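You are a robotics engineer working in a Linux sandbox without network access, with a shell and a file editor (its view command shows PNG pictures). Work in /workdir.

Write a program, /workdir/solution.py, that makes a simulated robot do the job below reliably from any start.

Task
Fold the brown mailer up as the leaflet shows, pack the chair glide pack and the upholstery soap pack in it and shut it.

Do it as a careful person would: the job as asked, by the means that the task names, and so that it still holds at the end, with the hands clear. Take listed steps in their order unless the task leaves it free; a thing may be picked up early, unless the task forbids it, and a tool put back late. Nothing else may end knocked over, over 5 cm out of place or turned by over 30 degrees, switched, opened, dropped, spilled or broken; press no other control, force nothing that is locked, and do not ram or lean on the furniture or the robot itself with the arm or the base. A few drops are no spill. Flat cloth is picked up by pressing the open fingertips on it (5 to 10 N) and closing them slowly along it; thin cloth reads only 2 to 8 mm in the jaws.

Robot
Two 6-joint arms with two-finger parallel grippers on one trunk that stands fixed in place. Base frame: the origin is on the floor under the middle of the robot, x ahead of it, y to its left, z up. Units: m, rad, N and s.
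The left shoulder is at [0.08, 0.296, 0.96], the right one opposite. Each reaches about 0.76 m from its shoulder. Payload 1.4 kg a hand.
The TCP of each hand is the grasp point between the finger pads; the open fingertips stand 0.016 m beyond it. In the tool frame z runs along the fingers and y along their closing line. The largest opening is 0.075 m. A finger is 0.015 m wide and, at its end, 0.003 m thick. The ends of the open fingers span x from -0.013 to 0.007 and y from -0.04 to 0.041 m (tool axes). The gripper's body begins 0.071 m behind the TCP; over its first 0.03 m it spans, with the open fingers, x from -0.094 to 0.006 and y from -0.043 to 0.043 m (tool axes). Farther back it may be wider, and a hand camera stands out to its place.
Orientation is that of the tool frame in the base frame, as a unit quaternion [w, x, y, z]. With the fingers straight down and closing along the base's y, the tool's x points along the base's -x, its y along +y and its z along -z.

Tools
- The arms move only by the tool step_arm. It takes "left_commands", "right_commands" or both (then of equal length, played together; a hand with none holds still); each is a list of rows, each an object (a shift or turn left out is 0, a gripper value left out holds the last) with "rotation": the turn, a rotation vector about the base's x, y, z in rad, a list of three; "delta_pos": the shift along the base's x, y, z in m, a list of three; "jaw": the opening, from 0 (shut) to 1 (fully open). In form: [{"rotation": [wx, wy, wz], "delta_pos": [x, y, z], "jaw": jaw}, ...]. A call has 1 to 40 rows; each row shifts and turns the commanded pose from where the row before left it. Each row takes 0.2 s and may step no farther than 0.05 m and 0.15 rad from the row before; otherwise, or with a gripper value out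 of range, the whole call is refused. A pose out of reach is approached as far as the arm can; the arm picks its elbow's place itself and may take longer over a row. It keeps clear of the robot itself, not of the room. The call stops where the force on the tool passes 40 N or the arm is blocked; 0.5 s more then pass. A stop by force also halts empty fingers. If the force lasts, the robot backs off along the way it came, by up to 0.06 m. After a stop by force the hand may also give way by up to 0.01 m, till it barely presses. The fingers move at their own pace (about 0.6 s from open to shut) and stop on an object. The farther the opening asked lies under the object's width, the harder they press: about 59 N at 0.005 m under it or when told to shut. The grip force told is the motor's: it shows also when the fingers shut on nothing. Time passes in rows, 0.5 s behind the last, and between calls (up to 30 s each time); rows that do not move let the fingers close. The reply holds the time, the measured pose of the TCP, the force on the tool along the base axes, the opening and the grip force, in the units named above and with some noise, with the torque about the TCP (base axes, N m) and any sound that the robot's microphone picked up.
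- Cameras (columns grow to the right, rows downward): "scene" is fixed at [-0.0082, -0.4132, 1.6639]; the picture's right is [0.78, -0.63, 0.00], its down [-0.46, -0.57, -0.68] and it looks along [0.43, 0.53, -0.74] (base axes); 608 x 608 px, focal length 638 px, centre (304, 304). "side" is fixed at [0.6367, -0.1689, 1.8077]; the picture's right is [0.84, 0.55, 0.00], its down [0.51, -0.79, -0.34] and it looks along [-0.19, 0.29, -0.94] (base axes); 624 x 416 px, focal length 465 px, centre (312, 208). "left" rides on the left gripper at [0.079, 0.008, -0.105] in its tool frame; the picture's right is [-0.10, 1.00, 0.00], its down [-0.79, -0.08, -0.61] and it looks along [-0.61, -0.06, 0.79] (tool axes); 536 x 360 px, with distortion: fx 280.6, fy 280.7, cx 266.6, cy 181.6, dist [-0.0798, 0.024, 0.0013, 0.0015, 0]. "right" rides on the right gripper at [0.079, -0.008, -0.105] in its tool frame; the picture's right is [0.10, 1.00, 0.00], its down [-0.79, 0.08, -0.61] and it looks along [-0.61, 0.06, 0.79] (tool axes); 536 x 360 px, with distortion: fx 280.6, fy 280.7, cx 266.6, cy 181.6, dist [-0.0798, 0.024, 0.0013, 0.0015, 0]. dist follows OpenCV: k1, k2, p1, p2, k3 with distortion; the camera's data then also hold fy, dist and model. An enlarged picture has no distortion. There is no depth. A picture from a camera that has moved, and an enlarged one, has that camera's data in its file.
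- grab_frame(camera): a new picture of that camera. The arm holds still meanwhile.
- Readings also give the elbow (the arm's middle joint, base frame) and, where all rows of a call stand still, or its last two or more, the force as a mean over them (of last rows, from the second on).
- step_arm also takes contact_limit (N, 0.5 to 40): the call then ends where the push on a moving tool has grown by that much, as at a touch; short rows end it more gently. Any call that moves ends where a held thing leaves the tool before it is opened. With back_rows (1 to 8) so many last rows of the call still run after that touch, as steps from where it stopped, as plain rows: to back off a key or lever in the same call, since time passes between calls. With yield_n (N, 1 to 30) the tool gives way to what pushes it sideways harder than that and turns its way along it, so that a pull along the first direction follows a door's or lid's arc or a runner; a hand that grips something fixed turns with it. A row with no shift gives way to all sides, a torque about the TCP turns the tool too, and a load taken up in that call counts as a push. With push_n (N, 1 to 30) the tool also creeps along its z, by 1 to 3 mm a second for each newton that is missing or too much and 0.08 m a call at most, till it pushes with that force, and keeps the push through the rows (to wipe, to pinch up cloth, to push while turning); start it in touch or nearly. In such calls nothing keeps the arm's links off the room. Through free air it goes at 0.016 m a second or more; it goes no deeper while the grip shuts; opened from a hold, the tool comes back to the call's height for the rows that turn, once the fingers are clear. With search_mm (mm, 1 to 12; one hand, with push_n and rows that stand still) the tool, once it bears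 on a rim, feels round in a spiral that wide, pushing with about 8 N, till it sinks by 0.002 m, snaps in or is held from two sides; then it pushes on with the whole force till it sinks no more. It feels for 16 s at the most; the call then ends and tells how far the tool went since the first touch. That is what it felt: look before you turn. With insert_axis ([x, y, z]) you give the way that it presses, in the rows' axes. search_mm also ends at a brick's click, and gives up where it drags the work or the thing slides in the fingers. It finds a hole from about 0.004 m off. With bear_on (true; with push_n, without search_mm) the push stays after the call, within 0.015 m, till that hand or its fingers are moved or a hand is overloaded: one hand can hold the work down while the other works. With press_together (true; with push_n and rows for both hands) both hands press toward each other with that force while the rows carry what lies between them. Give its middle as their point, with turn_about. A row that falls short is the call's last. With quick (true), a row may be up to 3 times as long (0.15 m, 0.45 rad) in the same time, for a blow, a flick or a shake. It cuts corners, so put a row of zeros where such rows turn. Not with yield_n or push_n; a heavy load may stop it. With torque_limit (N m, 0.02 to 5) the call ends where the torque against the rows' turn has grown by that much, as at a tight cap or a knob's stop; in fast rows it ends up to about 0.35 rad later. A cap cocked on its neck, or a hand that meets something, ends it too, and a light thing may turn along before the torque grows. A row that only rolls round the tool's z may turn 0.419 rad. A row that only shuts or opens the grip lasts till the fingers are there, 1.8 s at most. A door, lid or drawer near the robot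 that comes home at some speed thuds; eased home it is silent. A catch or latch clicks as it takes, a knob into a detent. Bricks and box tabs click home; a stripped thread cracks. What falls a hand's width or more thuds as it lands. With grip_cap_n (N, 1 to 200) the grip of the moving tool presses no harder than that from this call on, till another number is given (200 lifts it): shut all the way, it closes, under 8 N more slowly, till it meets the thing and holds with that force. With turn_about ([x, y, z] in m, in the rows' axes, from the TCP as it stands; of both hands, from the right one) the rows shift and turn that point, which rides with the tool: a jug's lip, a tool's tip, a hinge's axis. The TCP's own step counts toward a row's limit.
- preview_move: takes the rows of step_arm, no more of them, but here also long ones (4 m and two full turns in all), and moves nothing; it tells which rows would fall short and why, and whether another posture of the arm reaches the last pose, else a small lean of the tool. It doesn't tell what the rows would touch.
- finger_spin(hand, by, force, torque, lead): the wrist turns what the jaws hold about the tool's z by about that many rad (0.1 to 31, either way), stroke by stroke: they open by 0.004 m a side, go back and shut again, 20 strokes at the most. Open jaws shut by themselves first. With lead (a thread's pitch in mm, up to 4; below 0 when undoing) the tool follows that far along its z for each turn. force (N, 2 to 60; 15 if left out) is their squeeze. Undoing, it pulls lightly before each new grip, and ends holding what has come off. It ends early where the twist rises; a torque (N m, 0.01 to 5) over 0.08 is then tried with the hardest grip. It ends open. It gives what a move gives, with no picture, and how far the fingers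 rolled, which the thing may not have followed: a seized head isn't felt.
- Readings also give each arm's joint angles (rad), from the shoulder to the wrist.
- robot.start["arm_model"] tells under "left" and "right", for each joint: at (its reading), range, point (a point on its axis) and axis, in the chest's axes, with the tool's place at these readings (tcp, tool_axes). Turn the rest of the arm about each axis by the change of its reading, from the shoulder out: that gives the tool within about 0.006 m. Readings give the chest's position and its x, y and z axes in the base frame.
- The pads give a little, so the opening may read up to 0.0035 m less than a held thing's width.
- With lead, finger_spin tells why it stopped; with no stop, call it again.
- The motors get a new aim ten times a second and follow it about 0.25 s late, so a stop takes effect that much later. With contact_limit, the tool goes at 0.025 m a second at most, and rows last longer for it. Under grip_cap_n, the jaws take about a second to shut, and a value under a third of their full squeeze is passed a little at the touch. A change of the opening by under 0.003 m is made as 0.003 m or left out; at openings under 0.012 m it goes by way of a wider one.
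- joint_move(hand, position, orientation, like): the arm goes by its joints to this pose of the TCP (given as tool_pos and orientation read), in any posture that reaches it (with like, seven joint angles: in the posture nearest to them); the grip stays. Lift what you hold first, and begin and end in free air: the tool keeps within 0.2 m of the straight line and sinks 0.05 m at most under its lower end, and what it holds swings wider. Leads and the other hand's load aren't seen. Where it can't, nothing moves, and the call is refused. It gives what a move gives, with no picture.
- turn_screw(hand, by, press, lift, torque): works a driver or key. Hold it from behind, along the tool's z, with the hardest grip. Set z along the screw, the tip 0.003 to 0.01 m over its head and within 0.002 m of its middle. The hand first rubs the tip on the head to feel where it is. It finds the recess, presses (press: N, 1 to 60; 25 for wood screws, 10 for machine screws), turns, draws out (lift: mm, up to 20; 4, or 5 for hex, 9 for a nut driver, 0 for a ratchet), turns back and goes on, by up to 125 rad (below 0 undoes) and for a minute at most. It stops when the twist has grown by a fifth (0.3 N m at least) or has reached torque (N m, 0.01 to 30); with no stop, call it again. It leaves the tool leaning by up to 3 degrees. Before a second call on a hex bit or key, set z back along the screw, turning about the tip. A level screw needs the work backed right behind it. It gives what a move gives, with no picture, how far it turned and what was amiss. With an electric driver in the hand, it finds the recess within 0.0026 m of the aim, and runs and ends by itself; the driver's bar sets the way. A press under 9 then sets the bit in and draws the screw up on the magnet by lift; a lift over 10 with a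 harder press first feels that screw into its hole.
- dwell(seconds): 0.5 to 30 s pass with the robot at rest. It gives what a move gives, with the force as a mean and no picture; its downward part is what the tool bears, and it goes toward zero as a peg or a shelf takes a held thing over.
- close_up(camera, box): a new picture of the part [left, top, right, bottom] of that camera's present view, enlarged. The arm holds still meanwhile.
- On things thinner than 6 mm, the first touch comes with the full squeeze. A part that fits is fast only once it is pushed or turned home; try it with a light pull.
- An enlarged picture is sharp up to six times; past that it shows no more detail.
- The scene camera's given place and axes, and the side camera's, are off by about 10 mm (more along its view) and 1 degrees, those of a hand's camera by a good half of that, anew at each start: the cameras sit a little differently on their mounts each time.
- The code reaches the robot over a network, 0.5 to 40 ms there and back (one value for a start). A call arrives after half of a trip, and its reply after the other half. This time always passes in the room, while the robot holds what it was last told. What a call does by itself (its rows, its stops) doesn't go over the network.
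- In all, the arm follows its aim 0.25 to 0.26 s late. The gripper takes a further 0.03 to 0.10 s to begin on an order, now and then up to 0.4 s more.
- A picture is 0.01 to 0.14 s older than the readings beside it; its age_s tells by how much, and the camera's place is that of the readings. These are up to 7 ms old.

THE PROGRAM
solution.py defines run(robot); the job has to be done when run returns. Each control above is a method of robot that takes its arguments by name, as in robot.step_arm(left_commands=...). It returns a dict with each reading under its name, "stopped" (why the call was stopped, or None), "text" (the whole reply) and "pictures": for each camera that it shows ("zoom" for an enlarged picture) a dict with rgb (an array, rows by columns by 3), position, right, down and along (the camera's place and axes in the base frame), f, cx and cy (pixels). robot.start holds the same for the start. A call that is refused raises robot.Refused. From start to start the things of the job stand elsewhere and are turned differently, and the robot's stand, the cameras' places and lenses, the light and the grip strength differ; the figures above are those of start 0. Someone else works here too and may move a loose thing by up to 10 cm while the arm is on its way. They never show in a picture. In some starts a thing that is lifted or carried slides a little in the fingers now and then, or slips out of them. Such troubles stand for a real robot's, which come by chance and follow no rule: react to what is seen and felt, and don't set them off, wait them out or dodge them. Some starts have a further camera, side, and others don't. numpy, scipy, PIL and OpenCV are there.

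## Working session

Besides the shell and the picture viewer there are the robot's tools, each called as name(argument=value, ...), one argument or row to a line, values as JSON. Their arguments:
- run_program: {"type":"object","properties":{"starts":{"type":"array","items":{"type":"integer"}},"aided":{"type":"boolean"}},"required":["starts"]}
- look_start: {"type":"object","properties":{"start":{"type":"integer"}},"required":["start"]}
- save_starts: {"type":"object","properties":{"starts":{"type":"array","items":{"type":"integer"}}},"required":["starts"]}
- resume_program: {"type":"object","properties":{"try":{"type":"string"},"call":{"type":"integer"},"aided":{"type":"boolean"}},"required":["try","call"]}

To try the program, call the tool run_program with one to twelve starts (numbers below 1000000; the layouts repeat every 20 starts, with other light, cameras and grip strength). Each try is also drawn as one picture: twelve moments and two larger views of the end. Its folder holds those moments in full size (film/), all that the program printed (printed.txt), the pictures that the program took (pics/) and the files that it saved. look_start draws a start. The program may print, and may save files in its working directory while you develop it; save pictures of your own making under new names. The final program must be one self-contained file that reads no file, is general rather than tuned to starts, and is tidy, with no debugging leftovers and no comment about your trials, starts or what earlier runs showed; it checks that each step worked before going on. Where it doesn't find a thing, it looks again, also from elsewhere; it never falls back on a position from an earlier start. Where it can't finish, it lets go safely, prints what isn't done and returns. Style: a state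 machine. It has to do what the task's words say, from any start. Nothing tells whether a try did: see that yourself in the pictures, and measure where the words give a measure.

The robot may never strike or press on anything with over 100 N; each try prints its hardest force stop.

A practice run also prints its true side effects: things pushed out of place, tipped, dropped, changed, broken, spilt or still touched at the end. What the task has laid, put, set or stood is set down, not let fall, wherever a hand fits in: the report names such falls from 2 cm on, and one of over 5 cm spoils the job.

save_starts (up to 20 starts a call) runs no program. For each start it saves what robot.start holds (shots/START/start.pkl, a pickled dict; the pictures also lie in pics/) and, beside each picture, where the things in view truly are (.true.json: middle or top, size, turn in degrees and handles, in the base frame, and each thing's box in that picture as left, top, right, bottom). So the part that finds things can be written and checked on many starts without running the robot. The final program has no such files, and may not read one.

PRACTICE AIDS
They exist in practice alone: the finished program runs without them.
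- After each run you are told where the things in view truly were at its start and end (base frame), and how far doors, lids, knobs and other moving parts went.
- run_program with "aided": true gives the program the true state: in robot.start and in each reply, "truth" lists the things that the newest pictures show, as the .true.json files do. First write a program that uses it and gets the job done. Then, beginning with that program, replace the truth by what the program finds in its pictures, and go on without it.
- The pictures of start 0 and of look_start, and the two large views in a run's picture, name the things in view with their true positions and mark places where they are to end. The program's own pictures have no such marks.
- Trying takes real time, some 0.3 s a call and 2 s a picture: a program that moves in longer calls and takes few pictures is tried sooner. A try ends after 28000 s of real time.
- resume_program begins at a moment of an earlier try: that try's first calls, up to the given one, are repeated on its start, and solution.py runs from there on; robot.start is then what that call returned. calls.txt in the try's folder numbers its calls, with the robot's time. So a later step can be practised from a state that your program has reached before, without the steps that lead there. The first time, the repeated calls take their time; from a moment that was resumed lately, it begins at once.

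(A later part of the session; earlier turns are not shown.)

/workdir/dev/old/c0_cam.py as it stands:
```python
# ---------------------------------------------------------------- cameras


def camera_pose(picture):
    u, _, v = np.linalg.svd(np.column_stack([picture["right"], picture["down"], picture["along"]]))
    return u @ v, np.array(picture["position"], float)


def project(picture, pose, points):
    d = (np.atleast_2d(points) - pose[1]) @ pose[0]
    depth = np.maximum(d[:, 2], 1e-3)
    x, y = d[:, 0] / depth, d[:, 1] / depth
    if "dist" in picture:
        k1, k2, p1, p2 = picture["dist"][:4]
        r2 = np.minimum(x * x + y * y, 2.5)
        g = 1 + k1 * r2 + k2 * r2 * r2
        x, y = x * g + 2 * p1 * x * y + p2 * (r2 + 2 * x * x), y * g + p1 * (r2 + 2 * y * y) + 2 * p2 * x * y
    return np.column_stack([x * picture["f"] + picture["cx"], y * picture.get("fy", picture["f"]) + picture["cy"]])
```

```bash
cd /workdir/dev; cat c1_kin.py c0_cam.py c2_arm.py
```

```text
import re
from functools import partial

import cv2
import numpy as np
from scipy.ndimage import map_coordinates
from scipy.spatial.transform import Rotation

# ---------------------------------------------------------------- geometry

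HALF_PI = np.pi / 2
EX, EY, EZ = np.eye(3)
DOWN = np.diag([-1.0, 1.0, -1.0])
rad = np.radians


def cos(degrees):
    return np.cos(rad(degrees))


def sin(degrees):
    return np.sin(rad(degrees))


def vec(*values):
    return np.array(values, float)


def unit(v):
    return np.asarray(v, float) / np.linalg.norm(v)


def turn(rotvec):
    return cv2.Rodrigues(np.asarray(rotvec, float))[0]


def turn_of(matrix):
    return Rotation.from_matrix(matrix).as_rotvec()


def rot_x(a):
    c, s = np.cos(a), np.sin(a)
    return np.array([[1, 0, 0], [0, c, -s], [0, s, c]])


def rot_y(a):
    c, s = np.cos(a), np.sin(a)
    return np.array([[c, 0, s], [0, 1, 0], [-s, 0, c]])


def rot_z(a):
    c, s = np.cos(a), np.sin(a)
    return np.array([[c, -s, 0], [s, c, 0], [0, 0, 1]])


def tool_axes(fingers, camera):
    """Tool axes from the way of the fingers and the side on which the camera stands."""
    z = unit(fingers)
    x = unit(camera - z * (camera @ z))
    return np.column_stack([x, np.cross(z, x), z])


def parts(count):
    return np.arange(1, count + 1) / count


def sweep(first, last, count):
    return first + (last - first) * parts(count)


def from_quaternion(q):
    return Rotation.from_quat([q[1], q[2], q[3], q[0]]).as_matrix()


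def wrap(angle):
    return (angle + np.pi) % (2 * np.pi) - np.pi


# -------------------------------------------------------------- kinematics

LEFT, RIGHT = -1, 1
NAME = {LEFT: "left", RIGHT: "right"}
SIDE = {"left": 1, "right": -1}
Q_LOW = vec(-2.583, -1.536, 0.035, -1.536, 0.035, -2.059)
Q_HIGH = vec(3.019, 2.059, 3.054, 1.536, 3.107, 2.059)
Q_MIDDLE = vec(0, 0.8, HALF_PI, 0.6, HALF_PI, 0)
WRIST_TO_TCP = vec(0.044, 0, 0.1663)
UPPER_ARM, FOREARM, WRIST_DROP = 0.264, vec(0.245, 0, 0.06), 0.074


def arm_root(hand):
    return vec(0.06, 0.3 * SIDE[hand], 0.96)


def chain(hand, q):
    """A point on each joint's axis, the axes, and the pose of the tool."""
    s = SIDE[hand]
    r1 = rot_z(-s * q[0])
    p1 = arm_root(hand)
    p2 = p1 + 0.02 * r1[:, 0]
    p3 = p2 + UPPER_ARM * (r1 @ rot_y(q[1]))[:, 2]
    p4 = p3 + r1 @ rot_y(q[1] + q[2] - HALF_PI) @ FOREARM
    r4 = r1 @ rot_y(q[1] + q[2] + q[3] - np.pi)
    wrist = p4 - WRIST_DROP * r4[:, 2]
    r5 = r4 @ rot_x(s * (q[4] - HALF_PI))
    tool = r5 @ rot_z(s * q[5]) @ DOWN
    points = np.array([p1, p2, p3, p4, wrist, wrist])
    axes = np.array([-s * EZ, r1[:, 1], r1[:, 1], r1[:, 1], s * r4[:, 0], s * r5[:, 2]])
    return points, axes, wrist + tool @ WRIST_TO_TCP, tool


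def inverse(hand, p, tool):
    """The joint angles for a pose of the tool, or None if it is too far."""
    s = SIDE[hand]
    w = p - tool @ WRIST_TO_TCP - arm_root(hand)
    azimuth = np.arctan2(w[1], w[0])
    m = rot_z(-azimuth) @ tool @ DOWN
    pitch = np.arctan2(m[0, 2], m[2, 2])
    r = np.hypot(w[0], w[1]) - 0.02 + WRIST_DROP * np.sin(pitch)
    z = w[2] + WRIST_DROP * np.cos(pitch)
    lower = np.linalg.norm(FOREARM)
    bend = (r * r + z * z - UPPER_ARM ** 2 - lower ** 2) / (2 * UPPER_ARM * lower)
    if abs(bend) > 1:
        return None
    bend = np.arccos(bend)
    q2 = np.arctan2(r, z) - np.arctan2(lower * np.sin(bend), UPPER_ARM + lower * np.cos(bend))
    q3 = bend + np.arctan2(FOREARM[2], FOREARM[0])
    q5 = HALF_PI + s * np.arcsin(np.clip(-m[1, 2], -1, 1))
    return vec(-s * azimuth, q2, q3, pitch - q2 - q3 + np.pi, q5, s * np.arctan2(m[1, 0], m[1, 1]))


def joint_margin(q):
    """How far the joints are from their ends and from a stretched elbow."""
    if q is None:
        return -1.0
    return min((q - Q_LOW).min(), (Q_HIGH - q).min(), (q[2] - 0.4) / 2)


def gravity_torques(hand, q):
    points, axes, _, tool = chain(hand, q)
    centres = np.vstack([(points[1:4] + points[2:5]) / 2, points[4], points[4] + 0.07 * tool[:, 2]])
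    weights = 9.81 * vec(1.47, 0.98, 0.47, 0.4, 0.7)
    torques = np.zeros(6)
    for j in range(1, 6):
        lever = weights[j - 1:] @ (centres[j - 1:] - points[j])
        torques[j] = lever[0] * axes[j, 1] - lever[1] * axes[j, 0]
    return torques


# ---------------------------------------------------------------- pictures


def camera_pose(picture):
    u, _, v = np.linalg.svd(np.column_stack([picture["right"], picture["down"], picture["along"]]))
    return u @ v, np.array(picture["position"], float)


def undistorted(picture):
    """The picture as a plain pinhole would give it, and where it has content."""
    rgb = np.asarray(picture["rgb"], np.float32)
    if picture.get("dist") is None:
        return rgb, np.ones(rgb.shape[:2], bool)
    f, cx, cy = picture["f"], picture["cx"] - 0.5, picture["cy"] - 0.5
    lens = np.array([[f, 0, cx], [0, picture.get("fy", f), cy], [0, 0, 1]])
    plain = np.array([[f, 0, cx], [0, f, cy], [0, 0, 1]])
    maps = cv2.initUndistortRectifyMap(lens, vec(*picture["dist"]), None, plain, rgb.shape[1::-1], cv2.CV_32FC1)
    content = cv2.remap(np.ones(rgb.shape[:2], np.float32), *maps, cv2.INTER_LINEAR) > 0.99
    return cv2.remap(rgb, *maps, cv2.INTER_LINEAR, borderMode=cv2.BORDER_REPLICATE), content


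def blurred(image, width):
    return cv2.GaussianBlur(np.asarray(image, np.float32), (0, 0), width)


class View:
    """A picture with its colour cast taken out, the pose of its camera, and what the robot hides in it."""

    def __init__(self, picture, pose, robot_parts=()):
        self.axes, self.place = pose
        self.f, self.middle = picture["f"], vec(picture["cx"], picture["cy"])
        rgb, content = undistorted(picture)
        logs = np.log(blurred(rgb, 1.2) + 4)
        cast = logs - logs[..., 2:]
        plain = np.abs(cast[..., 0] - np.percentile(cast[..., 0], 25)) < 0.08
        white = np.median(cast[plain], axis=0)
        rgb, cast = rgb / np.exp(white), cast - white
        self.warm, self.green = cast[..., 0], cast[..., 1]
        card = (self.warm > 0.25) & (self.green > 0.35 * self.warm) & (self.green < 0.85 * self.warm)
        self.card = blurred(card & (self.warm < 1.1), 1.0)
        self.tint = blurred(rgb[..., 0] - rgb[..., 2], 0.8)
        self.light = blurred(rgb[..., 0] * 0.5 + rgb[..., 1] * 0.5, 0.7) + 4
        hidden = np.zeros(content.shape, np.uint8)
        for part in robot_parts:
            part = part[self.depths(part) > 0.015]
            if len(part) > 2:
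                cv2.fillConvexPoly(hidden, cv2.convexHull(self.corners(part)), 1)
        self.free = (content & (cv2.dilate(hidden, np.ones((13, 13))) == 0)).astype(np.float32)

    def depths(self, points):
        return (points - self.place) @ self.axes[:, 2]

    def pixels(self, points):
        local = (points - self.place) @ self.axes
        return self.f * local[..., :2] / np.maximum(local[..., 2:], 0.01) + self.middle

    def corners(self, points, scale=1.0):
        return np.clip(self.pixels(points) * scale, -9000, 9000).astype(np.int32)

    def rays(self, pixels):
        """The ways from the camera through the pixels, each one metre deep."""
        flat = (pixels - self.middle) / self.f
        return flat @ self.axes[:, :2].T + self.axes[:, 2]

    def evidence(self, mask):
        """In half size: 1 where the mask holds, -1 where it does not, 0 where the robot is in the way."""
        return cv2.resize((2 * mask - 1) * self.free, None, fx=0.5, fy=0.5, interpolation=cv2.INTER_AREA)

    def overlap(self, evidence, polygons):
        drawn = np.zeros(evidence.shape, np.uint8)
        for polygon in polygons:
            cv2.fillPoly(drawn, [self.corners(polygon, 4.0) - 4], 1, shift=3)
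        return float(evidence[drawn > 0].sum())


def sample(image, pixels):
    return map_coordinates(image, [pixels[..., 1] - 0.5, pixels[..., 0] - 0.5], order=1)


def climb(score, start, steps, halvings):
    """Change one value at a time, in ever smaller steps, while the score grows."""
    values, best = vec(*start), score(vec(*start))
    for scale in 0.5 ** np.arange(halvings):
        for _ in range(10):
            before = best
            for step in np.vstack([np.diag(steps), -np.diag(steps)]) * scale:
                got = score(values + step)
                if got > best:
                    values, best = values + step, got
            if best == before:
                break
    return values, best


# ------------------------------------------------------------------- arms

ROW_TIME = 0.2
STIFFNESS = vec(80, 80, 80, 10, 10, 10)
TIP = vec(-0.002, 0, 0.016)


def block(xs, ys, zs):
    return np.array([(x, y, z) for x in xs for y in ys for z in zs], float)


# The shape of the hand in tool axes, and the thickness of the arm.
FINGER = [np.vstack([block((-0.008, 0.005), (0, 0.002), [0.016]), block((-0.036, 0.007), (0, 0.008), [-0.013])]),
          np.vstack([block((-0.036, 0.007), (0, 0.008), [-0.013]), block((-0.085, 0.008), (0, 0.022), [-0.055])])]
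PALM = block((-0.09, 0.008), (-0.062, 0.062), (-0.056, -0.075))
WRIST = [block((-0.094, 0.008), (-0.06, 0.06), (-0.07, -0.125)), block((-0.08, -0.005), (-0.04, 0.04), (-0.12, -0.21)),
         block((0, 0.1), (-0.02, 0.02), (-0.09, -0.145))]
BALL = block(*[(-0.035, 0.035)] * 3)

# What sets the true hand apart from its reading, and how large each part may be.
ERROR_SPREAD = np.concatenate([
    [0.012] * 3, [0.015] * 3,                    # shift and turn of the arm's foot
    [0.012, 0.015, 0.015, 0.04, 0.04, 0.015],    # joint offsets
    [0, 0.001, 0.002, 0.01, 0.01, 0],            # sag per N m
    [0.001] * 6,                                 # backlash
    [0.006] * 6,                                 # scale of the joint readings
    [0.005] * 3, [0.01] * 3]) + 1e-6             # shift and turn of the hand camera
ERROR_MEAN = np.zeros(36)
ERROR_MEAN[18:24] = -0.0015

# How far each joint stays behind its aim: friction, friction per N m, droop per N m, and offset.
LAG_MEAN = np.array([[5.8, 1.5, 0, 0.5], [7, 1.55, 0.5, -7], [9, 1.1, -1, 1],
                     [10, 7, -4, 2.5], [10.7, 15, -7.5, 1.8], [10.6, 10, 0, 0]]) / 1000
LAG_SPREAD = np.array([[1, 0, 0, 1], [1.5, 0.2, 0.4, 3], [1.5, 0.2, 0.5, 3],
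                       [1.5, 3, 2, 2], [1.5, 3, 2, 1], [1, 0, 0, 2]]) / 1000
LAG_SCATTER = vec(2.5, 3.6, 5, 4.5, 2.5, 3.2) / 1000


class Unfinished(Exception):
    """A step that cannot be done or did not work."""


class Stopped(Unfinished):
    """A motion that the robot broke off."""


class Arm:
    """One arm: its calibration, its friction and the pose that it was last told."""

    def __init__(self, hand, reply):
        self.hand = hand
        self.errors = ERROR_MEAN.copy()
        self.lag = LAG_MEAN.copy()
        self.lag_doubt = np.array([np.diag(row ** 2) for row in LAG_SPREAD])
        self.read(reply)
        self.q = self.measured.copy()
        self.way = np.zeros(6)
        self.aim = self.q
        self.astray = False
        self.force = np.zeros(3)
        self.jaw = min(1.0, self.width / 0.075)
        self.told = self.reading
        picture = reply["pictures"][hand]
        axes, place = camera_pose(picture)
        self.mount = self.told[1].T @ axes, self.told[1].T @ (place - self.told[0])

    def read(self, reply):
        self.measured = vec(*reply[self.hand + "_joint angles"])[[0, 1, 3, 4, 5, 6]]
        self.width = reply[self.hand + "_gripper_width"]
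        self.reading = vec(*reply[self.hand + "_tool_pos"]), from_quaternion(reply[self.hand + "_orientation"])

    def pose_at(self, q, way=0.0, errors=None, gravity=None):
        """The true pose of the tool at these joint readings."""
        e = self.errors if errors is None else errors
        gravity = gravity_torques(self.hand, q) if gravity is None else gravity
        true_q = q + e[6:12] + e[12:18] * gravity + e[18:24] * way + e[24:30] * (q - Q_MIDDLE)
        p, tool = chain(self.hand, true_q)[2:]
        root, lean = arm_root(self.hand), turn(e[3:6])
        return root + e[:3] + lean @ (p - root), lean @ tool

    def camera_at(self, q, way=0.0, errors=None, gravity=None):
        e = self.errors if errors is None else errors
        p, tool = self.pose_at(q, way, e, gravity)
        return tool @ turn(e[33:36]) @ self.mount[0], p + tool @ (self.mount[1] + e[30:33])

    def tip(self, planned=False):
        """Where the middle between the fingertips is, and the tool's axes."""
        p, tool = self.pose_at(self.q) if planned else self.pose_at(self.measured, self.way)
        return p + tool @ TIP, tool

    def solids(self, with_arm):
        """Clouds of points, each round a convex part of the hand or the arm."""
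        p, tool = self.pose_at(self.measured, self.way)
        clouds = [(part + (0, self.width / 2, 0)) * (1, s, 1) for part in FINGER for s in (1, -1)]
        clouds = [p + part @ tool.T for part in clouds + [PALM] + (WRIST if with_arm else [])]
        if with_arm:
            joints = chain(self.hand, self.measured)[0]
            clouds += [np.linspace(a + BALL, b + BALL, 6).reshape(-1, 3) for a, b in zip(joints[1:4], joints[2:5])]
        return clouds

    def joints_for(self, tip, tool):
        """The joint readings that put the fingertips there, or None."""
        p = tip - tool @ TIP
        aim_p, aim_tool = p, tool
        q = inverse(self.hand, p, tool)
        if q is None:
            aim_p = p + 0.03 * unit(arm_root(self.hand) - p)
        for _ in range(4):
            q = inverse(self.hand, aim_p, aim_tool)
            if q is None:
                return None
            got_p, got_tool = self.pose_at(q)
            aim_p, aim_tool = aim_p + p - got_p, tool @ got_tool.T @ aim_tool
        return q

    def lag_terms(self, torque=0.0):
        gravity = gravity_torques(self.hand, self.q)
        return np.column_stack([self.way, self.way * np.abs(torque - gravity), gravity, np.ones(6)])

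    def settle(self, before):
        """Learn from a motion through free air that began at these joint angles."""
        if self.astray or np.abs(self.q - self.measured).max() > 0.03:
            self.told = chain(self.hand, self.aim - self.q + self.measured)[2:]
            self.astray = False
            return
        for j, terms in enumerate(self.lag_terms()):
            if abs(self.way[j]) == 1 and abs(self.q[j] - before[j]) > 0.015:
                miss = self.aim[j] - self.measured[j] - terms @ self.lag[j]
                spread = self.lag_doubt[j] @ terms
                variance = terms @ spread + LAG_SCATTER[j] ** 2
                if miss * miss < 12 * variance:
                    self.lag[j] += spread * miss / variance
                    self.lag_doubt[j] -= np.outer(spread, spread) / variance

    def give_in(self):
        """Take the place where the arm has come to rest as its plan."""
        self.q, self.force = self.measured.copy(), np.zeros(3)

    def advance(self, q, jaw, force):
        """The pose to tell the arm so that its joints go on to q and it pushes with that force."""
        self.way = np.clip(self.way + (q - self.q) / 0.0015, -1, 1)
        self.q, self.jaw, self.force = q, jaw, force
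        points, axes, p, tool = chain(self.hand, q)
        torque = np.cross(axes, p + tool @ TIP - points) @ force
        aim = q + (self.lag_terms(torque) * self.lag).sum(1) + torque / STIFFNESS
        aim = np.clip(aim, Q_LOW + 0.012, Q_HIGH - 0.012)
        self.aim = aim
        return *chain(self.hand, aim)[2:], jaw


class Path:
    """A motion of one arm, laid out as joint angles for every row."""

    def __init__(self, arm):
        self.arm = arm
        self.rows = []
        self.q, self.jaw, self.force = arm.q, arm.jaw, arm.force
        self.tip, self.tool = arm.tip(planned=True)

    def add(self, q, force=None):
        self.q = q
        self.force = self.force if force is None else force
        self.rows.append((q, self.jaw, self.force))

    def line(self, tip=None, tool=None, speed=0.06, force=None, rows=None):
        tip = self.tip if tip is None else tip
        tool = self.tool if tool is None else tool
        start_force = self.force
        force = start_force if force is None else np.asarray(force, float)
        rotation = turn_of(tool @ self.tool.T)
        length = max(np.linalg.norm(tip - self.tip), 0.15 * np.linalg.norm(rotation))
        count = rows or max(1, int(np.ceil(length / (speed * ROW_TIME))))
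        for f in parts(count):
            q = self.arm.joints_for(self.tip + f * (tip - self.tip), turn(f * rotation) @ self.tool)
            if joint_margin(q) < -0.02:
                raise Unfinished(f"a place is out of the {self.arm.hand} hand's reach: {tip} {q}")
            self.add(q, start_force + f * (force - start_force))
        self.tip, self.tool = tip, tool
        return self

    def swing(self, tip, tool, speed=0.6):
        """Go to a pose by the joints."""
        q = self.arm.joints_for(tip, tool)
        if joint_margin(q) < -0.02:
            raise Unfinished(f"a place is out of the {self.arm.hand} hand's reach: {tip} {q}")
        start = self.q
        count = int(np.abs((q - start) * [1.5, 1.5, 1.3, 1, 1, 0.7]).max() / (speed * ROW_TIME)) + 2
        for f in parts(count):
            self.add(start + (q - start) * (0.6 * f + 0.4 * f * f * (3 - 2 * f)))
        self.tip, self.tool = tip, tool
        return self

    def swivel(self, point, rotation, rows):
        """Turn the hand about a point."""
        tip, tool = self.tip, self.tool
        for f in parts(rows):
            self.line(point + turn(f * rotation) @ (tip - point), turn(f * rotation) @ tool)
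        return self

    def travel(self, tip, tool, speed=0.6):
        """Turn as in a swing, but keep the fingertips at least as high as on the straight way."""
        start, first = self.tip, len(self.rows)
        self.swing(tip, tool, speed)
        count = len(self.rows) - first
        for k in range(count - 1):
            q, jaw, force = self.rows[first + k]
            p, axes = self.arm.pose_at(q)
            f = (k + 1) / count
            straight = self.arm.joints_for(start + (tip - start) * (0.6 * f + 0.4 * f * f * (3 - 2 * f)), axes)
            if joint_margin(straight) > 0:
                self.rows[first + k] = straight, jaw, force
        return self

    def grip(self, millimetres, rows=0):
        self.jaw = min(1.0, millimetres / 75)
        return self.wait(rows)

    def wait(self, rows):
        for _ in range(rows):
            self.add(self.q)
        return self


def rows_between(start, goals):
    """Command rows for one or both hands that lead from the start poses through the goals."""
    commands = {hand + "_commands": [] for hand in start}
    reached, poses = [], dict(start)
    for k, goal in enumerate(goals):
        steps = {hand: (p - poses[hand][0], turn_of(tool @ poses[hand][1].T)) for hand, (p, tool, _) in goal.items()}
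        cuts = 1 + int(max(max(np.linalg.norm(d) / 0.049, np.linalg.norm(w) / 0.148) for d, w in steps.values()))
        if len(reached) + cuts > 40:
            break
        for hand, (shift, rotation) in steps.items():
            row = {"delta_pos": (shift / cuts).tolist(), "rotation": (rotation / cuts).tolist(),
                   "jaw": float(goal[hand][2])}
            commands[hand + "_commands"] += [row] * cuts
            poses[hand] = goal[hand][:2]
        reached += [k] * cuts
    return commands, reached, poses


def play(robot, arms, *paths, may_lose=False, **options):
    """Run the paths of one or both arms together."""
    count = max(len(path.rows) for path in paths)
    for path in paths:
        path.wait(count - len(path.rows))
    goals = [{path.arm.hand: path.arm.advance(*path.rows[k]) for path in paths} for k in range(count)]
    while goals:
        commands, reached, poses = rows_between({path.arm.hand: path.arm.told for path in paths}, goals)
        reply = robot.step_arm(**commands, **options)
        for arm in arms:
            arm.read(reply)
        done = reached[-1] + 1
        for path in paths:
            path.arm.astray |= any(key.startswith(path.arm.hand + " hand out of reach") for key in reply)
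            path.arm.told = path.arm.reading if reply["stopped"] else poses[path.arm.hand]
        if reply["stopped"]:
            row = re.search(r"row (\d+)", reply["stopped"])
            if not (may_lose and row and "left the tool" in reply["stopped"]):
                for path in paths:
                    path.arm.give_in()
                raise Stopped("a motion was stopped: " + reply["stopped"])
            done = reached[min(int(row.group(1)), len(reached)) - 1]
        goals = goals[done:]
    return reply
```

```bash
cd /workdir/dev; cat c3_box.py c4_see.py c5_pack.py
```

```text
# ----------------------------------------------------------------- mailer
# The blank is laid out in millimetres: u to the right, v toward the lid.

THICK = 3.0
EAR = [(90.3, 59.5), (137.7, 59.5), (141.9, 63.5), (141.9, 101.2), (116.9, 115.2), (90.3, 117)]
WING = [(82.5 + 53.2 * t, 122 + 46.6 * t * t) for t in np.linspace(0, 1, 7)] + [(135.7, 204), (82.5, 222.8)]
TUCK = [(77.2, 229.5)] + [(57.2 + 20 * np.cos(a), 266 + 20 * np.sin(a)) for a in np.linspace(0, HALF_PI, 5)]
SLOTS = [[(u + a, v + b) for a, b in ((-2.2, -11.7), (-2.2, 11.7), (2.2, 11.7), (2.2, -11.7))]
         for u in (-86.3, 86.3) for v in (-29.7, 29.7)]
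FRONT = [(0, -108), (5.5, -109.5), (9.5, -113.5), (11, -119), (90.3, -119), (90.3, -56.5)]


def mirrored(half):
    return half + [(-u, v) for u, v in half[::-1] if u]


def make_panels():
    """For each panel: its parent, a point on its crease, the way away from the crease, its outline."""
    panels = {
        "base": (None, (0, 0), (0, 1), mirrored([(93.3, -56.5), (93.3, 56.5)])),
        "front": ("base", (0, -56.5), (0, -1), mirrored(FRONT)),
        "back": ("base", (0, 56.5), (0, 1), mirrored([(90.3, 56.5), (90.3, 119.4)])),
        "lid": ("back", (0, 119.4), (0, 1), mirrored([(82.5, 119.4), (82.5, 229.5)])),
        "tuck": ("lid", (0, 229.5), (0, 1), mirrored(TUCK))}
    for side, s in (("right", 1), ("left", -1)):
        for name, parent, crease, outline in (
                ("front ear", "front", 90.3, [(u, -v) for u, v in EAR[::-1]]),
                ("back ear", "back", 90.3, EAR),
                ("wing", "lid", 82.5, WING),
                ("outer", "base", 93.3, [(93.3, -57.8), (156.3, -57.8), (156.3, 57.8), (93.3, 57.8)]),
                ("top", side + " outer", 156.3, [(156.3, -53.9), (163.2, -53.6), (163.2, 53.6), (156.3, 53.9)]),
                ("inner", side + " top", 163.2, [(163.2, -53.6), (223, -50.6), (223, 50.6), (163.2, 53.6)])):
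            panels[f"{side} {name}"] = parent, (s * crease, 0), (s, 0), [(s * u, v) for u, v in outline[::s]]
    return {name: (parent, vec(*point, THICK / 2), vec(*away, 0), np.array(outline))
            for name, (parent, point, away, outline) in panels.items()}


PANELS = make_panels()
CREASES = [name for name in PANELS if name != "base"]


def panel_frame(name, angles):
    """The turn and shift that take the flat blank's points to where this panel stands."""
    parent, point, away, _ = PANELS[name]
    if parent is None:
        return np.eye(3), np.zeros(3)
    axes, shift = panel_frame(parent, angles)
    fold = turn(np.cross(away, EZ) * rad(angles[name]))
    return axes @ fold, shift + axes @ (point - fold @ point)


class Mailer:
    """Where the mailer's floor lies, and by how many degrees each crease is bent."""

    def __init__(self, centre, axes, angles=None):
        self.centre, self.axes = centre, axes
        self.angles = {**dict.fromkeys(CREASES, 0.0), **(angles or {})}

    @property
    def yaw(self):
        return np.arctan2(self.axes[1, 0], self.axes[0, 0])

    def bent(self, angles):
        return Mailer(self.centre, self.axes, {**self.angles, **angles})

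    def moved(self, shift, rotation=(0, 0, 0)):
        return Mailer(self.centre + shift, turn(rotation) @ self.axes, self.angles)

    def toward(self, other, part):
        return self.moved(part * (other.centre - self.centre), part * turn_of(other.axes @ self.axes.T))

    def at(self, u, v, z):
        return self.centre + self.axes @ vec(u, v, z) / 1000

    def way(self, u, v, z):
        return self.axes @ vec(u, v, z)

    def local(self, points):
        return (points - self.centre) @ self.axes * 1000

    def frame(self, name):
        """The panel's axes, and the place of the flat blank's origin in the panel's plane."""
        axes, shift = panel_frame(name, self.angles)
        return self.axes @ axes, self.at(*shift)

    def on(self, name, u, v, z=THICK / 2):
        axes, origin = self.frame(name)
        return origin + axes @ vec(u, v, z) / 1000

    def polygons(self):
        frames = [(self.frame(name), PANELS[name][3]) for name in PANELS]
        return [origin + (outline @ axes[:, :2].T + axes[:, 2] * THICK / 2) / 1000
                for (axes, origin), outline in frames]

    def hand(self, roll, pitch, spin=0.0):
        """Tool axes: leant to the right by roll and to the front by pitch, and spun round the fingers."""
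        return self.axes @ rot_y(rad(roll)) @ rot_x(rad(pitch)) @ rot_z(rad(spin) + HALF_PI) @ DOWN

    def flap(self, s):
        """How far the inner wall of this side is bent against the outer one."""
        return self.angles[NAME[s] + " top"] + self.angles[NAME[s] + " inner"]


# ------------------------------------------------------- finding the mailer

PLAN_STEP = 0.004
PLAN = np.stack(np.meshgrid(np.arange(-0.05, 0.95, PLAN_STEP), np.arange(-0.45, 0.8, PLAN_STEP), indexing="ij"), -1)
MAT_SIZE = vec(0.42, 0.49)
STENCIL_ORIGIN = vec(230, 125)


def make_rim():
    """Points along every panel's outline, with the way out of the panel and the panel's number."""
    rim = []
    for number, name in enumerate(PANELS):
        outline = PANELS[name][3]
        if cv2.contourArea(outline.astype(np.float32), True) < 0:
            outline = outline[::-1]
        for loop in [outline] + (list(np.array(SLOTS)) if name == "base" else []):
            for a, b in zip(loop, np.roll(loop, -1, 0)):
                count = int(np.linalg.norm(b - a) / 4)
                out = unit(b - a)[::-1] * (1, -1)
                rim += [(*(a + (b - a) * (k + 0.5) / count), *out, number) for k in range(count)]
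    rim = np.array(rim)
    return rim[:, :2], rim[:, 2:4], rim[:, 4].astype(int)


def make_stencil():
    """The flat blank drawn at a millimetre a pixel, each panel with its number."""
    stencil = np.full((420, 460), -1, np.int32)
    for number, panel in enumerate(PANELS.values()):
        cv2.fillPoly(stencil, [np.round(panel[3] + STENCIL_ORIGIN).astype(np.int32)], number)
    for slot in SLOTS:
        cv2.fillPoly(stencil, [np.round(slot + STENCIL_ORIGIN).astype(np.int32)], -1)
    return stencil


def carried_by(crease, name):
    return name is not None and (name == crease or carried_by(crease, PANELS[name][0]))


RIM, RIM_OUT, RIM_PANEL = make_rim()
STENCIL = make_stencil()
CARRIES = np.array([[carried_by(crease, name) for crease in CREASES] for name in PANELS])


def from_above(view, image, height):
    """The image as it lies on a level plane."""
    points = np.dstack([PLAN, np.full(PLAN.shape[:2], height)])
    return sample(image * view.free, view.pixels(points)) * (view.depths(points) > 0.05)


def find_blank(views, height):
    """The flat blank that best fills the brown in these views, and the share of it that is filled."""
    brown = np.max([from_above(view, view.card, height) for view in views], axis=0).astype(np.float32)
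    best = 0.0, None
    for yaw in rad(np.arange(0, 360, 5)):
        shape = np.zeros((161, 161), np.float32)
        for polygon in Mailer(np.zeros(3), rot_z(yaw)).polygons():
            cv2.fillPoly(shape, [np.round(polygon[:, 1::-1] / PLAN_STEP + 80).astype(np.int32)], 1)
        share = cv2.filter2D(brown, -1, shape / shape.sum(), borderType=cv2.BORDER_CONSTANT)
        if share.max() > best[0]:
            best = share.max(), Mailer(vec(*PLAN.reshape(-1, 2)[share.argmax()], height), rot_z(yaw))
    return best[::-1]


def find_mat(views, blank):
    """The middle of the dark mat on which the blank lies."""
    votes = np.zeros(PLAN.shape[:2], np.float32)
    for view in views:
        card = view.light[(view.card > 0.9) & (view.free > 0)]
        if len(card) > 500:
            dark = np.clip((0.7 - view.light / np.median(card)) * 5, -1, 1)
            votes += from_above(view, dark * (view.card < 0.05), blank.centre[2])
    x, y = np.meshgrid(*[np.arange(-75, 76) * PLAN_STEP] * 2, indexing="ij")
    beyond = np.maximum(np.abs(x) - MAT_SIZE[0] / 2, np.abs(y) - MAT_SIZE[1] / 2)
    border = -np.sign(beyond) * (np.abs(beyond) < 0.03) * (x > -MAT_SIZE[0] / 2)
    score = cv2.filter2D(np.tanh(votes), -1, border.astype(np.float32), borderType=cv2.BORDER_CONSTANT)
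    score[(np.abs(PLAN - blank.centre[:2]) > MAT_SIZE / 2).any(-1)] = -np.inf
    return vec(*PLAN.reshape(-1, 2)[score.argmax()], blank.centre[2])


def card_depths(view, frames, pixels, own):
    """How far away each pixel's ray first meets a panel other than its own."""
    rays = view.rays(pixels)
    nearest = np.full(len(rays), np.inf)
    for number, (axes, origin) in enumerate(frames):
        eye, ways = (view.place - origin) @ axes, rays @ axes
        depth = np.clip((THICK / 2000 - eye[2]) / (ways[:, 2] + 1e-9), -5, 5)
        spots = np.clip((eye[:2] + ways[:, :2] * depth[:, None]) * 1000 + STENCIL_ORIGIN + 0.5, 0, (459, 419))
        hit = (STENCIL[spots[:, 1].astype(int), spots[:, 0].astype(int)] == number) & (depth > 0) & (own != number)
        nearest[hit] = np.minimum(nearest[hit], depth[hit])
    return nearest


class Edges:
    """The edges of the mailer that a view should show: against the room, or against other card."""

    def __init__(self, view, box):
        frames = [box.frame(name) for name in PANELS]
        axes = np.array([frame[0] for frame in frames])[RIM_PANEL]
        origins = np.array([frame[1] for frame in frames])[RIM_PANEL]
        facing = ((view.place - origins) * axes[..., 2]).sum(1)
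        points = origins + np.einsum("nij,nj->ni", axes, np.c_[RIM, THICK * (facing > 0)]) / 1000
        out = np.einsum("nij,nj->ni", axes[..., :2], RIM_OUT)
        pixels, depth = view.pixels(points), view.depths(points)
        along = view.pixels(points + 1e-4 * np.cross(out, axes[..., 2])) - pixels
        normals = along[:, ::-1] * (1, -1) / (np.linalg.norm(along, axis=1)[:, None] + 1e-12)
        normals *= np.sign(((view.pixels(points + 1e-4 * out) - pixels) * normals).sum(1))[:, None]
        behind = card_depths(view, frames, pixels + 3 * normals, RIM_PANEL)
        before = card_depths(view, frames, pixels - 2 * normals, RIM_PANEL)
        keep = (np.abs(facing) > 0.12 * depth) & (depth > 0.04) & (sample(view.free, pixels) > 0.99)
        keep &= (behind > depth + 0.015) & (before > depth - 0.004)
        self.view, self.points, self.pixels, self.normals = view, points[keep], pixels[keep], normals[keep]
        self.panel, self.outer = RIM_PANEL[keep], np.isinf(behind[keep])

        # How far each edge moves across itself in the picture when its point moves in the room.
        aside = (self.normals * (self.pixels - view.middle)).sum(1)[:, None]
        pull = (view.f * self.normals @ view.axes[:, :2].T - aside * view.axes[:, 2]) / depth[keep, None]
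        hinges = [(np.cross(frames[n][0] @ PANELS[name][2], frames[n][0][:, 2]),
                   frames[n][1] + frames[n][0] @ PANELS[name][1] / 1000) for n, name in enumerate(PANELS) if n]
        by_crease = np.array([np.cross(self.points - point, pull) @ axis for axis, point in hinges]).T
        self.by_box = np.c_[pull, np.cross(self.points - box.centre, pull), rad(by_crease) * CARRIES[self.panel]]
        self.by_camera = -np.cross(self.points - view.place, pull)

    def seek(self, reach):
        """The offset to the best edge in the picture within reach of each point, and whether there is one."""
        view, rows = self.view, np.arange(len(self.pixels))
        steps = np.arange(-np.ceil(reach.max(initial=2)) - 1.5, np.ceil(reach.max(initial=2)) + 1.6, 0.5)
        line = self.pixels[:, None] + steps[:, None] * self.normals[:, None]
        card, tint, light, free = (sample(image, line) for image in (view.card, view.tint, view.light, view.free))

        def drop(profile):
            return profile[:, :-4] - profile[:, 4:]

        outer = np.where(reach[:, None] > 3.5, drop(card) / 0.2, drop(tint) / 4)
        inner = np.abs(drop(np.log(light + 1))) / 0.05 * (np.minimum(card[:, :-4], card[:, 4:]) > 0.3)
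        strength = np.where(self.outer[:, None], outer, inner) * (np.minimum(free[:, :-4], free[:, 4:]) > 0.99)
        steps = steps[2:-2]
        near = np.exp(-0.5 * (steps / reach[:, None]) ** 2) * (np.abs(steps) <= reach[:, None])
        best = np.clip((strength * near ** (reach[:, None] > 3.5) * (near > 0)).argmax(1), 1, len(steps) - 2)
        for _ in range(2):
            best = np.clip(best + np.sign(strength[rows, best + 1] - strength[rows, best - 1]).astype(int)
                           * (np.maximum(strength[rows, best + 1], strength[rows, best - 1]) > strength[rows, best]),
                           1, len(steps) - 2)
        a, b, c = (strength[rows, best + k] for k in (-1, 0, 1))
        found = (b > 1) & (b >= a) & (b >= c) & (a != 0) & (c != 0)
        return steps[best] + 0.25 * np.clip((a - c) / (a - 2 * b + c - 1e-9), -2, 2), found


def fit_edges(box, views, spread, camera_spread):
    """Bring the mailer's edges onto those in the views; spread: how far shift, turn and each crease may be off."""
    size = len(spread)
    prior = np.r_[spread, np.full(3 * len(views), camera_spread)] + 1e-7
    total = np.zeros(len(prior))
    for shrink in (1, 0.7, 0.5, 0.3, 0.2, 0.1, 0.05, 0, 0):
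        slopes, offsets, weights, scales = [], [], [], []
        for n, view in enumerate(views):
            edges = Edges(view, box)
            slope = np.zeros((len(edges.pixels), len(prior)))
            slope[:, :size], slope[:, size + 3 * n:size + 3 * n + 3] = edges.by_box, edges.by_camera
            reach = np.clip(2 * shrink * np.linalg.norm(slope * prior, axis=1), 2.5, 30)
            offset, found = edges.seek(reach)
            slopes.append(slope * prior)
            offsets.append(offset)
            weights.append(found * np.where(edges.outer, 1.0, 0.4 * (reach < 12)))
            scales.append(reach / 4)
        slope, offset, weight, scale = (np.concatenate(part) for part in (slopes, offsets, weights, scales))
        step = np.zeros(len(prior))
        for _ in range(5):
            trust = 0.15 * weight / (scale ** 2 + (offset - slope @ step) ** 2)
            step = np.linalg.solve(slope.T @ (slope * trust[:, None]) + np.eye(len(prior)),
                                   slope.T @ (trust * offset) - total)
        total += step
        step *= prior
        box = box.moved(step[:3], step[3:6])
        box = box.bent({name: box.angles[name] + change for name, change in zip(CREASES, step[6:])})
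        for n, view in enumerate(views):
            view.axes = turn(step[size + 3 * n:size + 3 * n + 3]) @ view.axes
    return box


def edge_support(box, views):
    """How many of the outer edge points lie on an edge in the views, and how many there are."""
    met = count = 0
    for view in views:
        edges = Edges(view, box)
        offset, found = edges.seek(np.full(len(edges.pixels), 3.0))
        met += (found & (np.abs(offset) < 2) & edges.outer).sum()
        count += edges.outer.sum()
    return met, count


def brown_score(views):
    """A function that tells how well a mailer covers the brown in the views."""
    evidence = [view.evidence(view.card) for view in views]

    def score(box):
        polygons = box.polygons()
        return sum(view.overlap(seen, polygons) for view, seen in zip(views, evidence))

    return score


def slide_into_place(box, score):
    def slid(values):
        return box.moved(vec(values[0], values[1], 0), EZ * values[2])

    return slid(climb(lambda values: score(slid(values)), np.zeros(3), (0.024, 0.024, 0.12), 4)[0])


def blank_in_view(blank, view):
    """The flat blank as this one view places it, or None."""
    blank = slide_into_place(blank, brown_score([view]))
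    spread = np.r_[[0.012] * 3, [0.06] * 3, np.zeros(len(CREASES))]
    blank = fit_edges(fit_edges(blank, [view], spread, 0), [view], spread, 0)
    met, count = edge_support(blank, [view])
    return blank if met > max(100, 0.7 * count) else None


def fit_mailer(box, views, moved, fixed):
    """The mailer as the views show it, starting from what is expected, or None."""
    score = brown_score(views)
    spread = np.r_[0.006, 0.006, 0.0005, 0.003, 0.003, 0.04,
                   [0.0 if name in fixed else 8.0 if name in moved else 2.5 for name in CREASES]]
    for start in (box, None):
        found = start or slide_into_place(box, score)
        for name in moved:
            trials = [found.bent({name: angle}) for angle in np.r_[box.angles[name], np.arange(0, 125, 8)]]
            scores = np.array([score(trial) for trial in trials])
            found = trials[(scores + 25 * (np.arange(len(trials)) == 0)).argmax()]
        found = fit_edges(found, views, spread, 0.004)
        met, count = edge_support(found, views)
        if met > max(40, 0.65 * count):
            return Mailer(vec(*found.centre[:2], box.centre[2]), rot_z(found.yaw), found.angles)
    return None


# -------------------------------------------------------- finding the packs


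class Pack:
    """A pack: its size, its colour, and where it was last seen."""

    def __init__(self, name, size, colour):
        self.name, self.size, self.colour = name, vec(*size), colour
        self.centre, self.axes = None, None
        self.packed = False

    def mask(self, view):
        red = view.warm - view.green
        if self.colour == "red":
            shade = (red > 0.3) & (np.abs(view.green) < 0.6 * red)
        else:
            shade = (view.green < -0.25) & (red > 0.08) & (view.warm < 0.05)
        return cv2.morphologyEx(shade.astype(np.float32), cv2.MORPH_CLOSE, np.ones((5, 5)))

    def coloured_faces(self, view, centre, axes):
        """The faces that the camera sees; the white label on the top is left out."""
        faces = []
        for normal in range(3):
            for sign in (1, -1):
                face = np.insert(np.array([[-1.0, -1], [1, -1], [1, 1], [-1, 1]]), normal, sign, axis=1)
                if (normal, sign) == (2, 1):
                    face[:, 1] = np.minimum(face[:, 1], 0.1)
                face = centre + (face * self.size / 2) @ axes.T
                if (view.place - face[0]) @ axes[:, normal] * sign > 0:
                    faces.append(face)
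        return faces

    def guesses(self, views, height):
        """Where the largest patch of the pack's colour lies in each view."""
        for view in views:
            count, _, stats, middles = cv2.connectedComponentsWithStats((self.mask(view) * view.free).astype(np.uint8))
            for k in np.argsort(-stats[1:count, 4])[:2] + 1:
                ray = view.rays(middles[k] + 0.5)
                depth = (height + self.size[2] / 2 - view.place[2]) / min(ray[2], -0.05)
                if 2e-4 < stats[k, 4] * (depth / view.f) ** 2 < 0.012:
                    yield view.place + depth * ray

    def locate(self, views, height, allowed):
        """Find the pack lying at this height, at a place that is allowed; tell whether it was found."""
        evidence = [view.evidence(self.mask(view)) for view in views]

        def pose(values):
            return vec(values[0], values[1], height + self.size[2] / 2), rot_z(values[2])

        def score(values, seen=evidence):
            return sum(view.overlap(image, self.coloured_faces(view, *pose(values)))
                       for view, image in zip(views, seen))

        fits = []
        for guess in filter(allowed, self.guesses(views, height)):
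            rough = [climb(score, (*guess[:2], yaw), (0.008, 0.008, 0.2), 1) for yaw in rad(np.arange(0, 360, 45))]
            fits += [climb(score, values, (0.004, 0.004, 0.1), 4)
                     for values, _ in sorted(rough, key=lambda fit: -fit[1])[:3]]
        if not fits:
            return False
        values, best = max(fits, key=lambda fit: fit[1])
        self.fit = best / max(score(values, [np.abs(image) for image in evidence]), 40)
        if self.fit > 0.5:
            self.centre, self.axes = pose(values)
        return self.fit > 0.5
```

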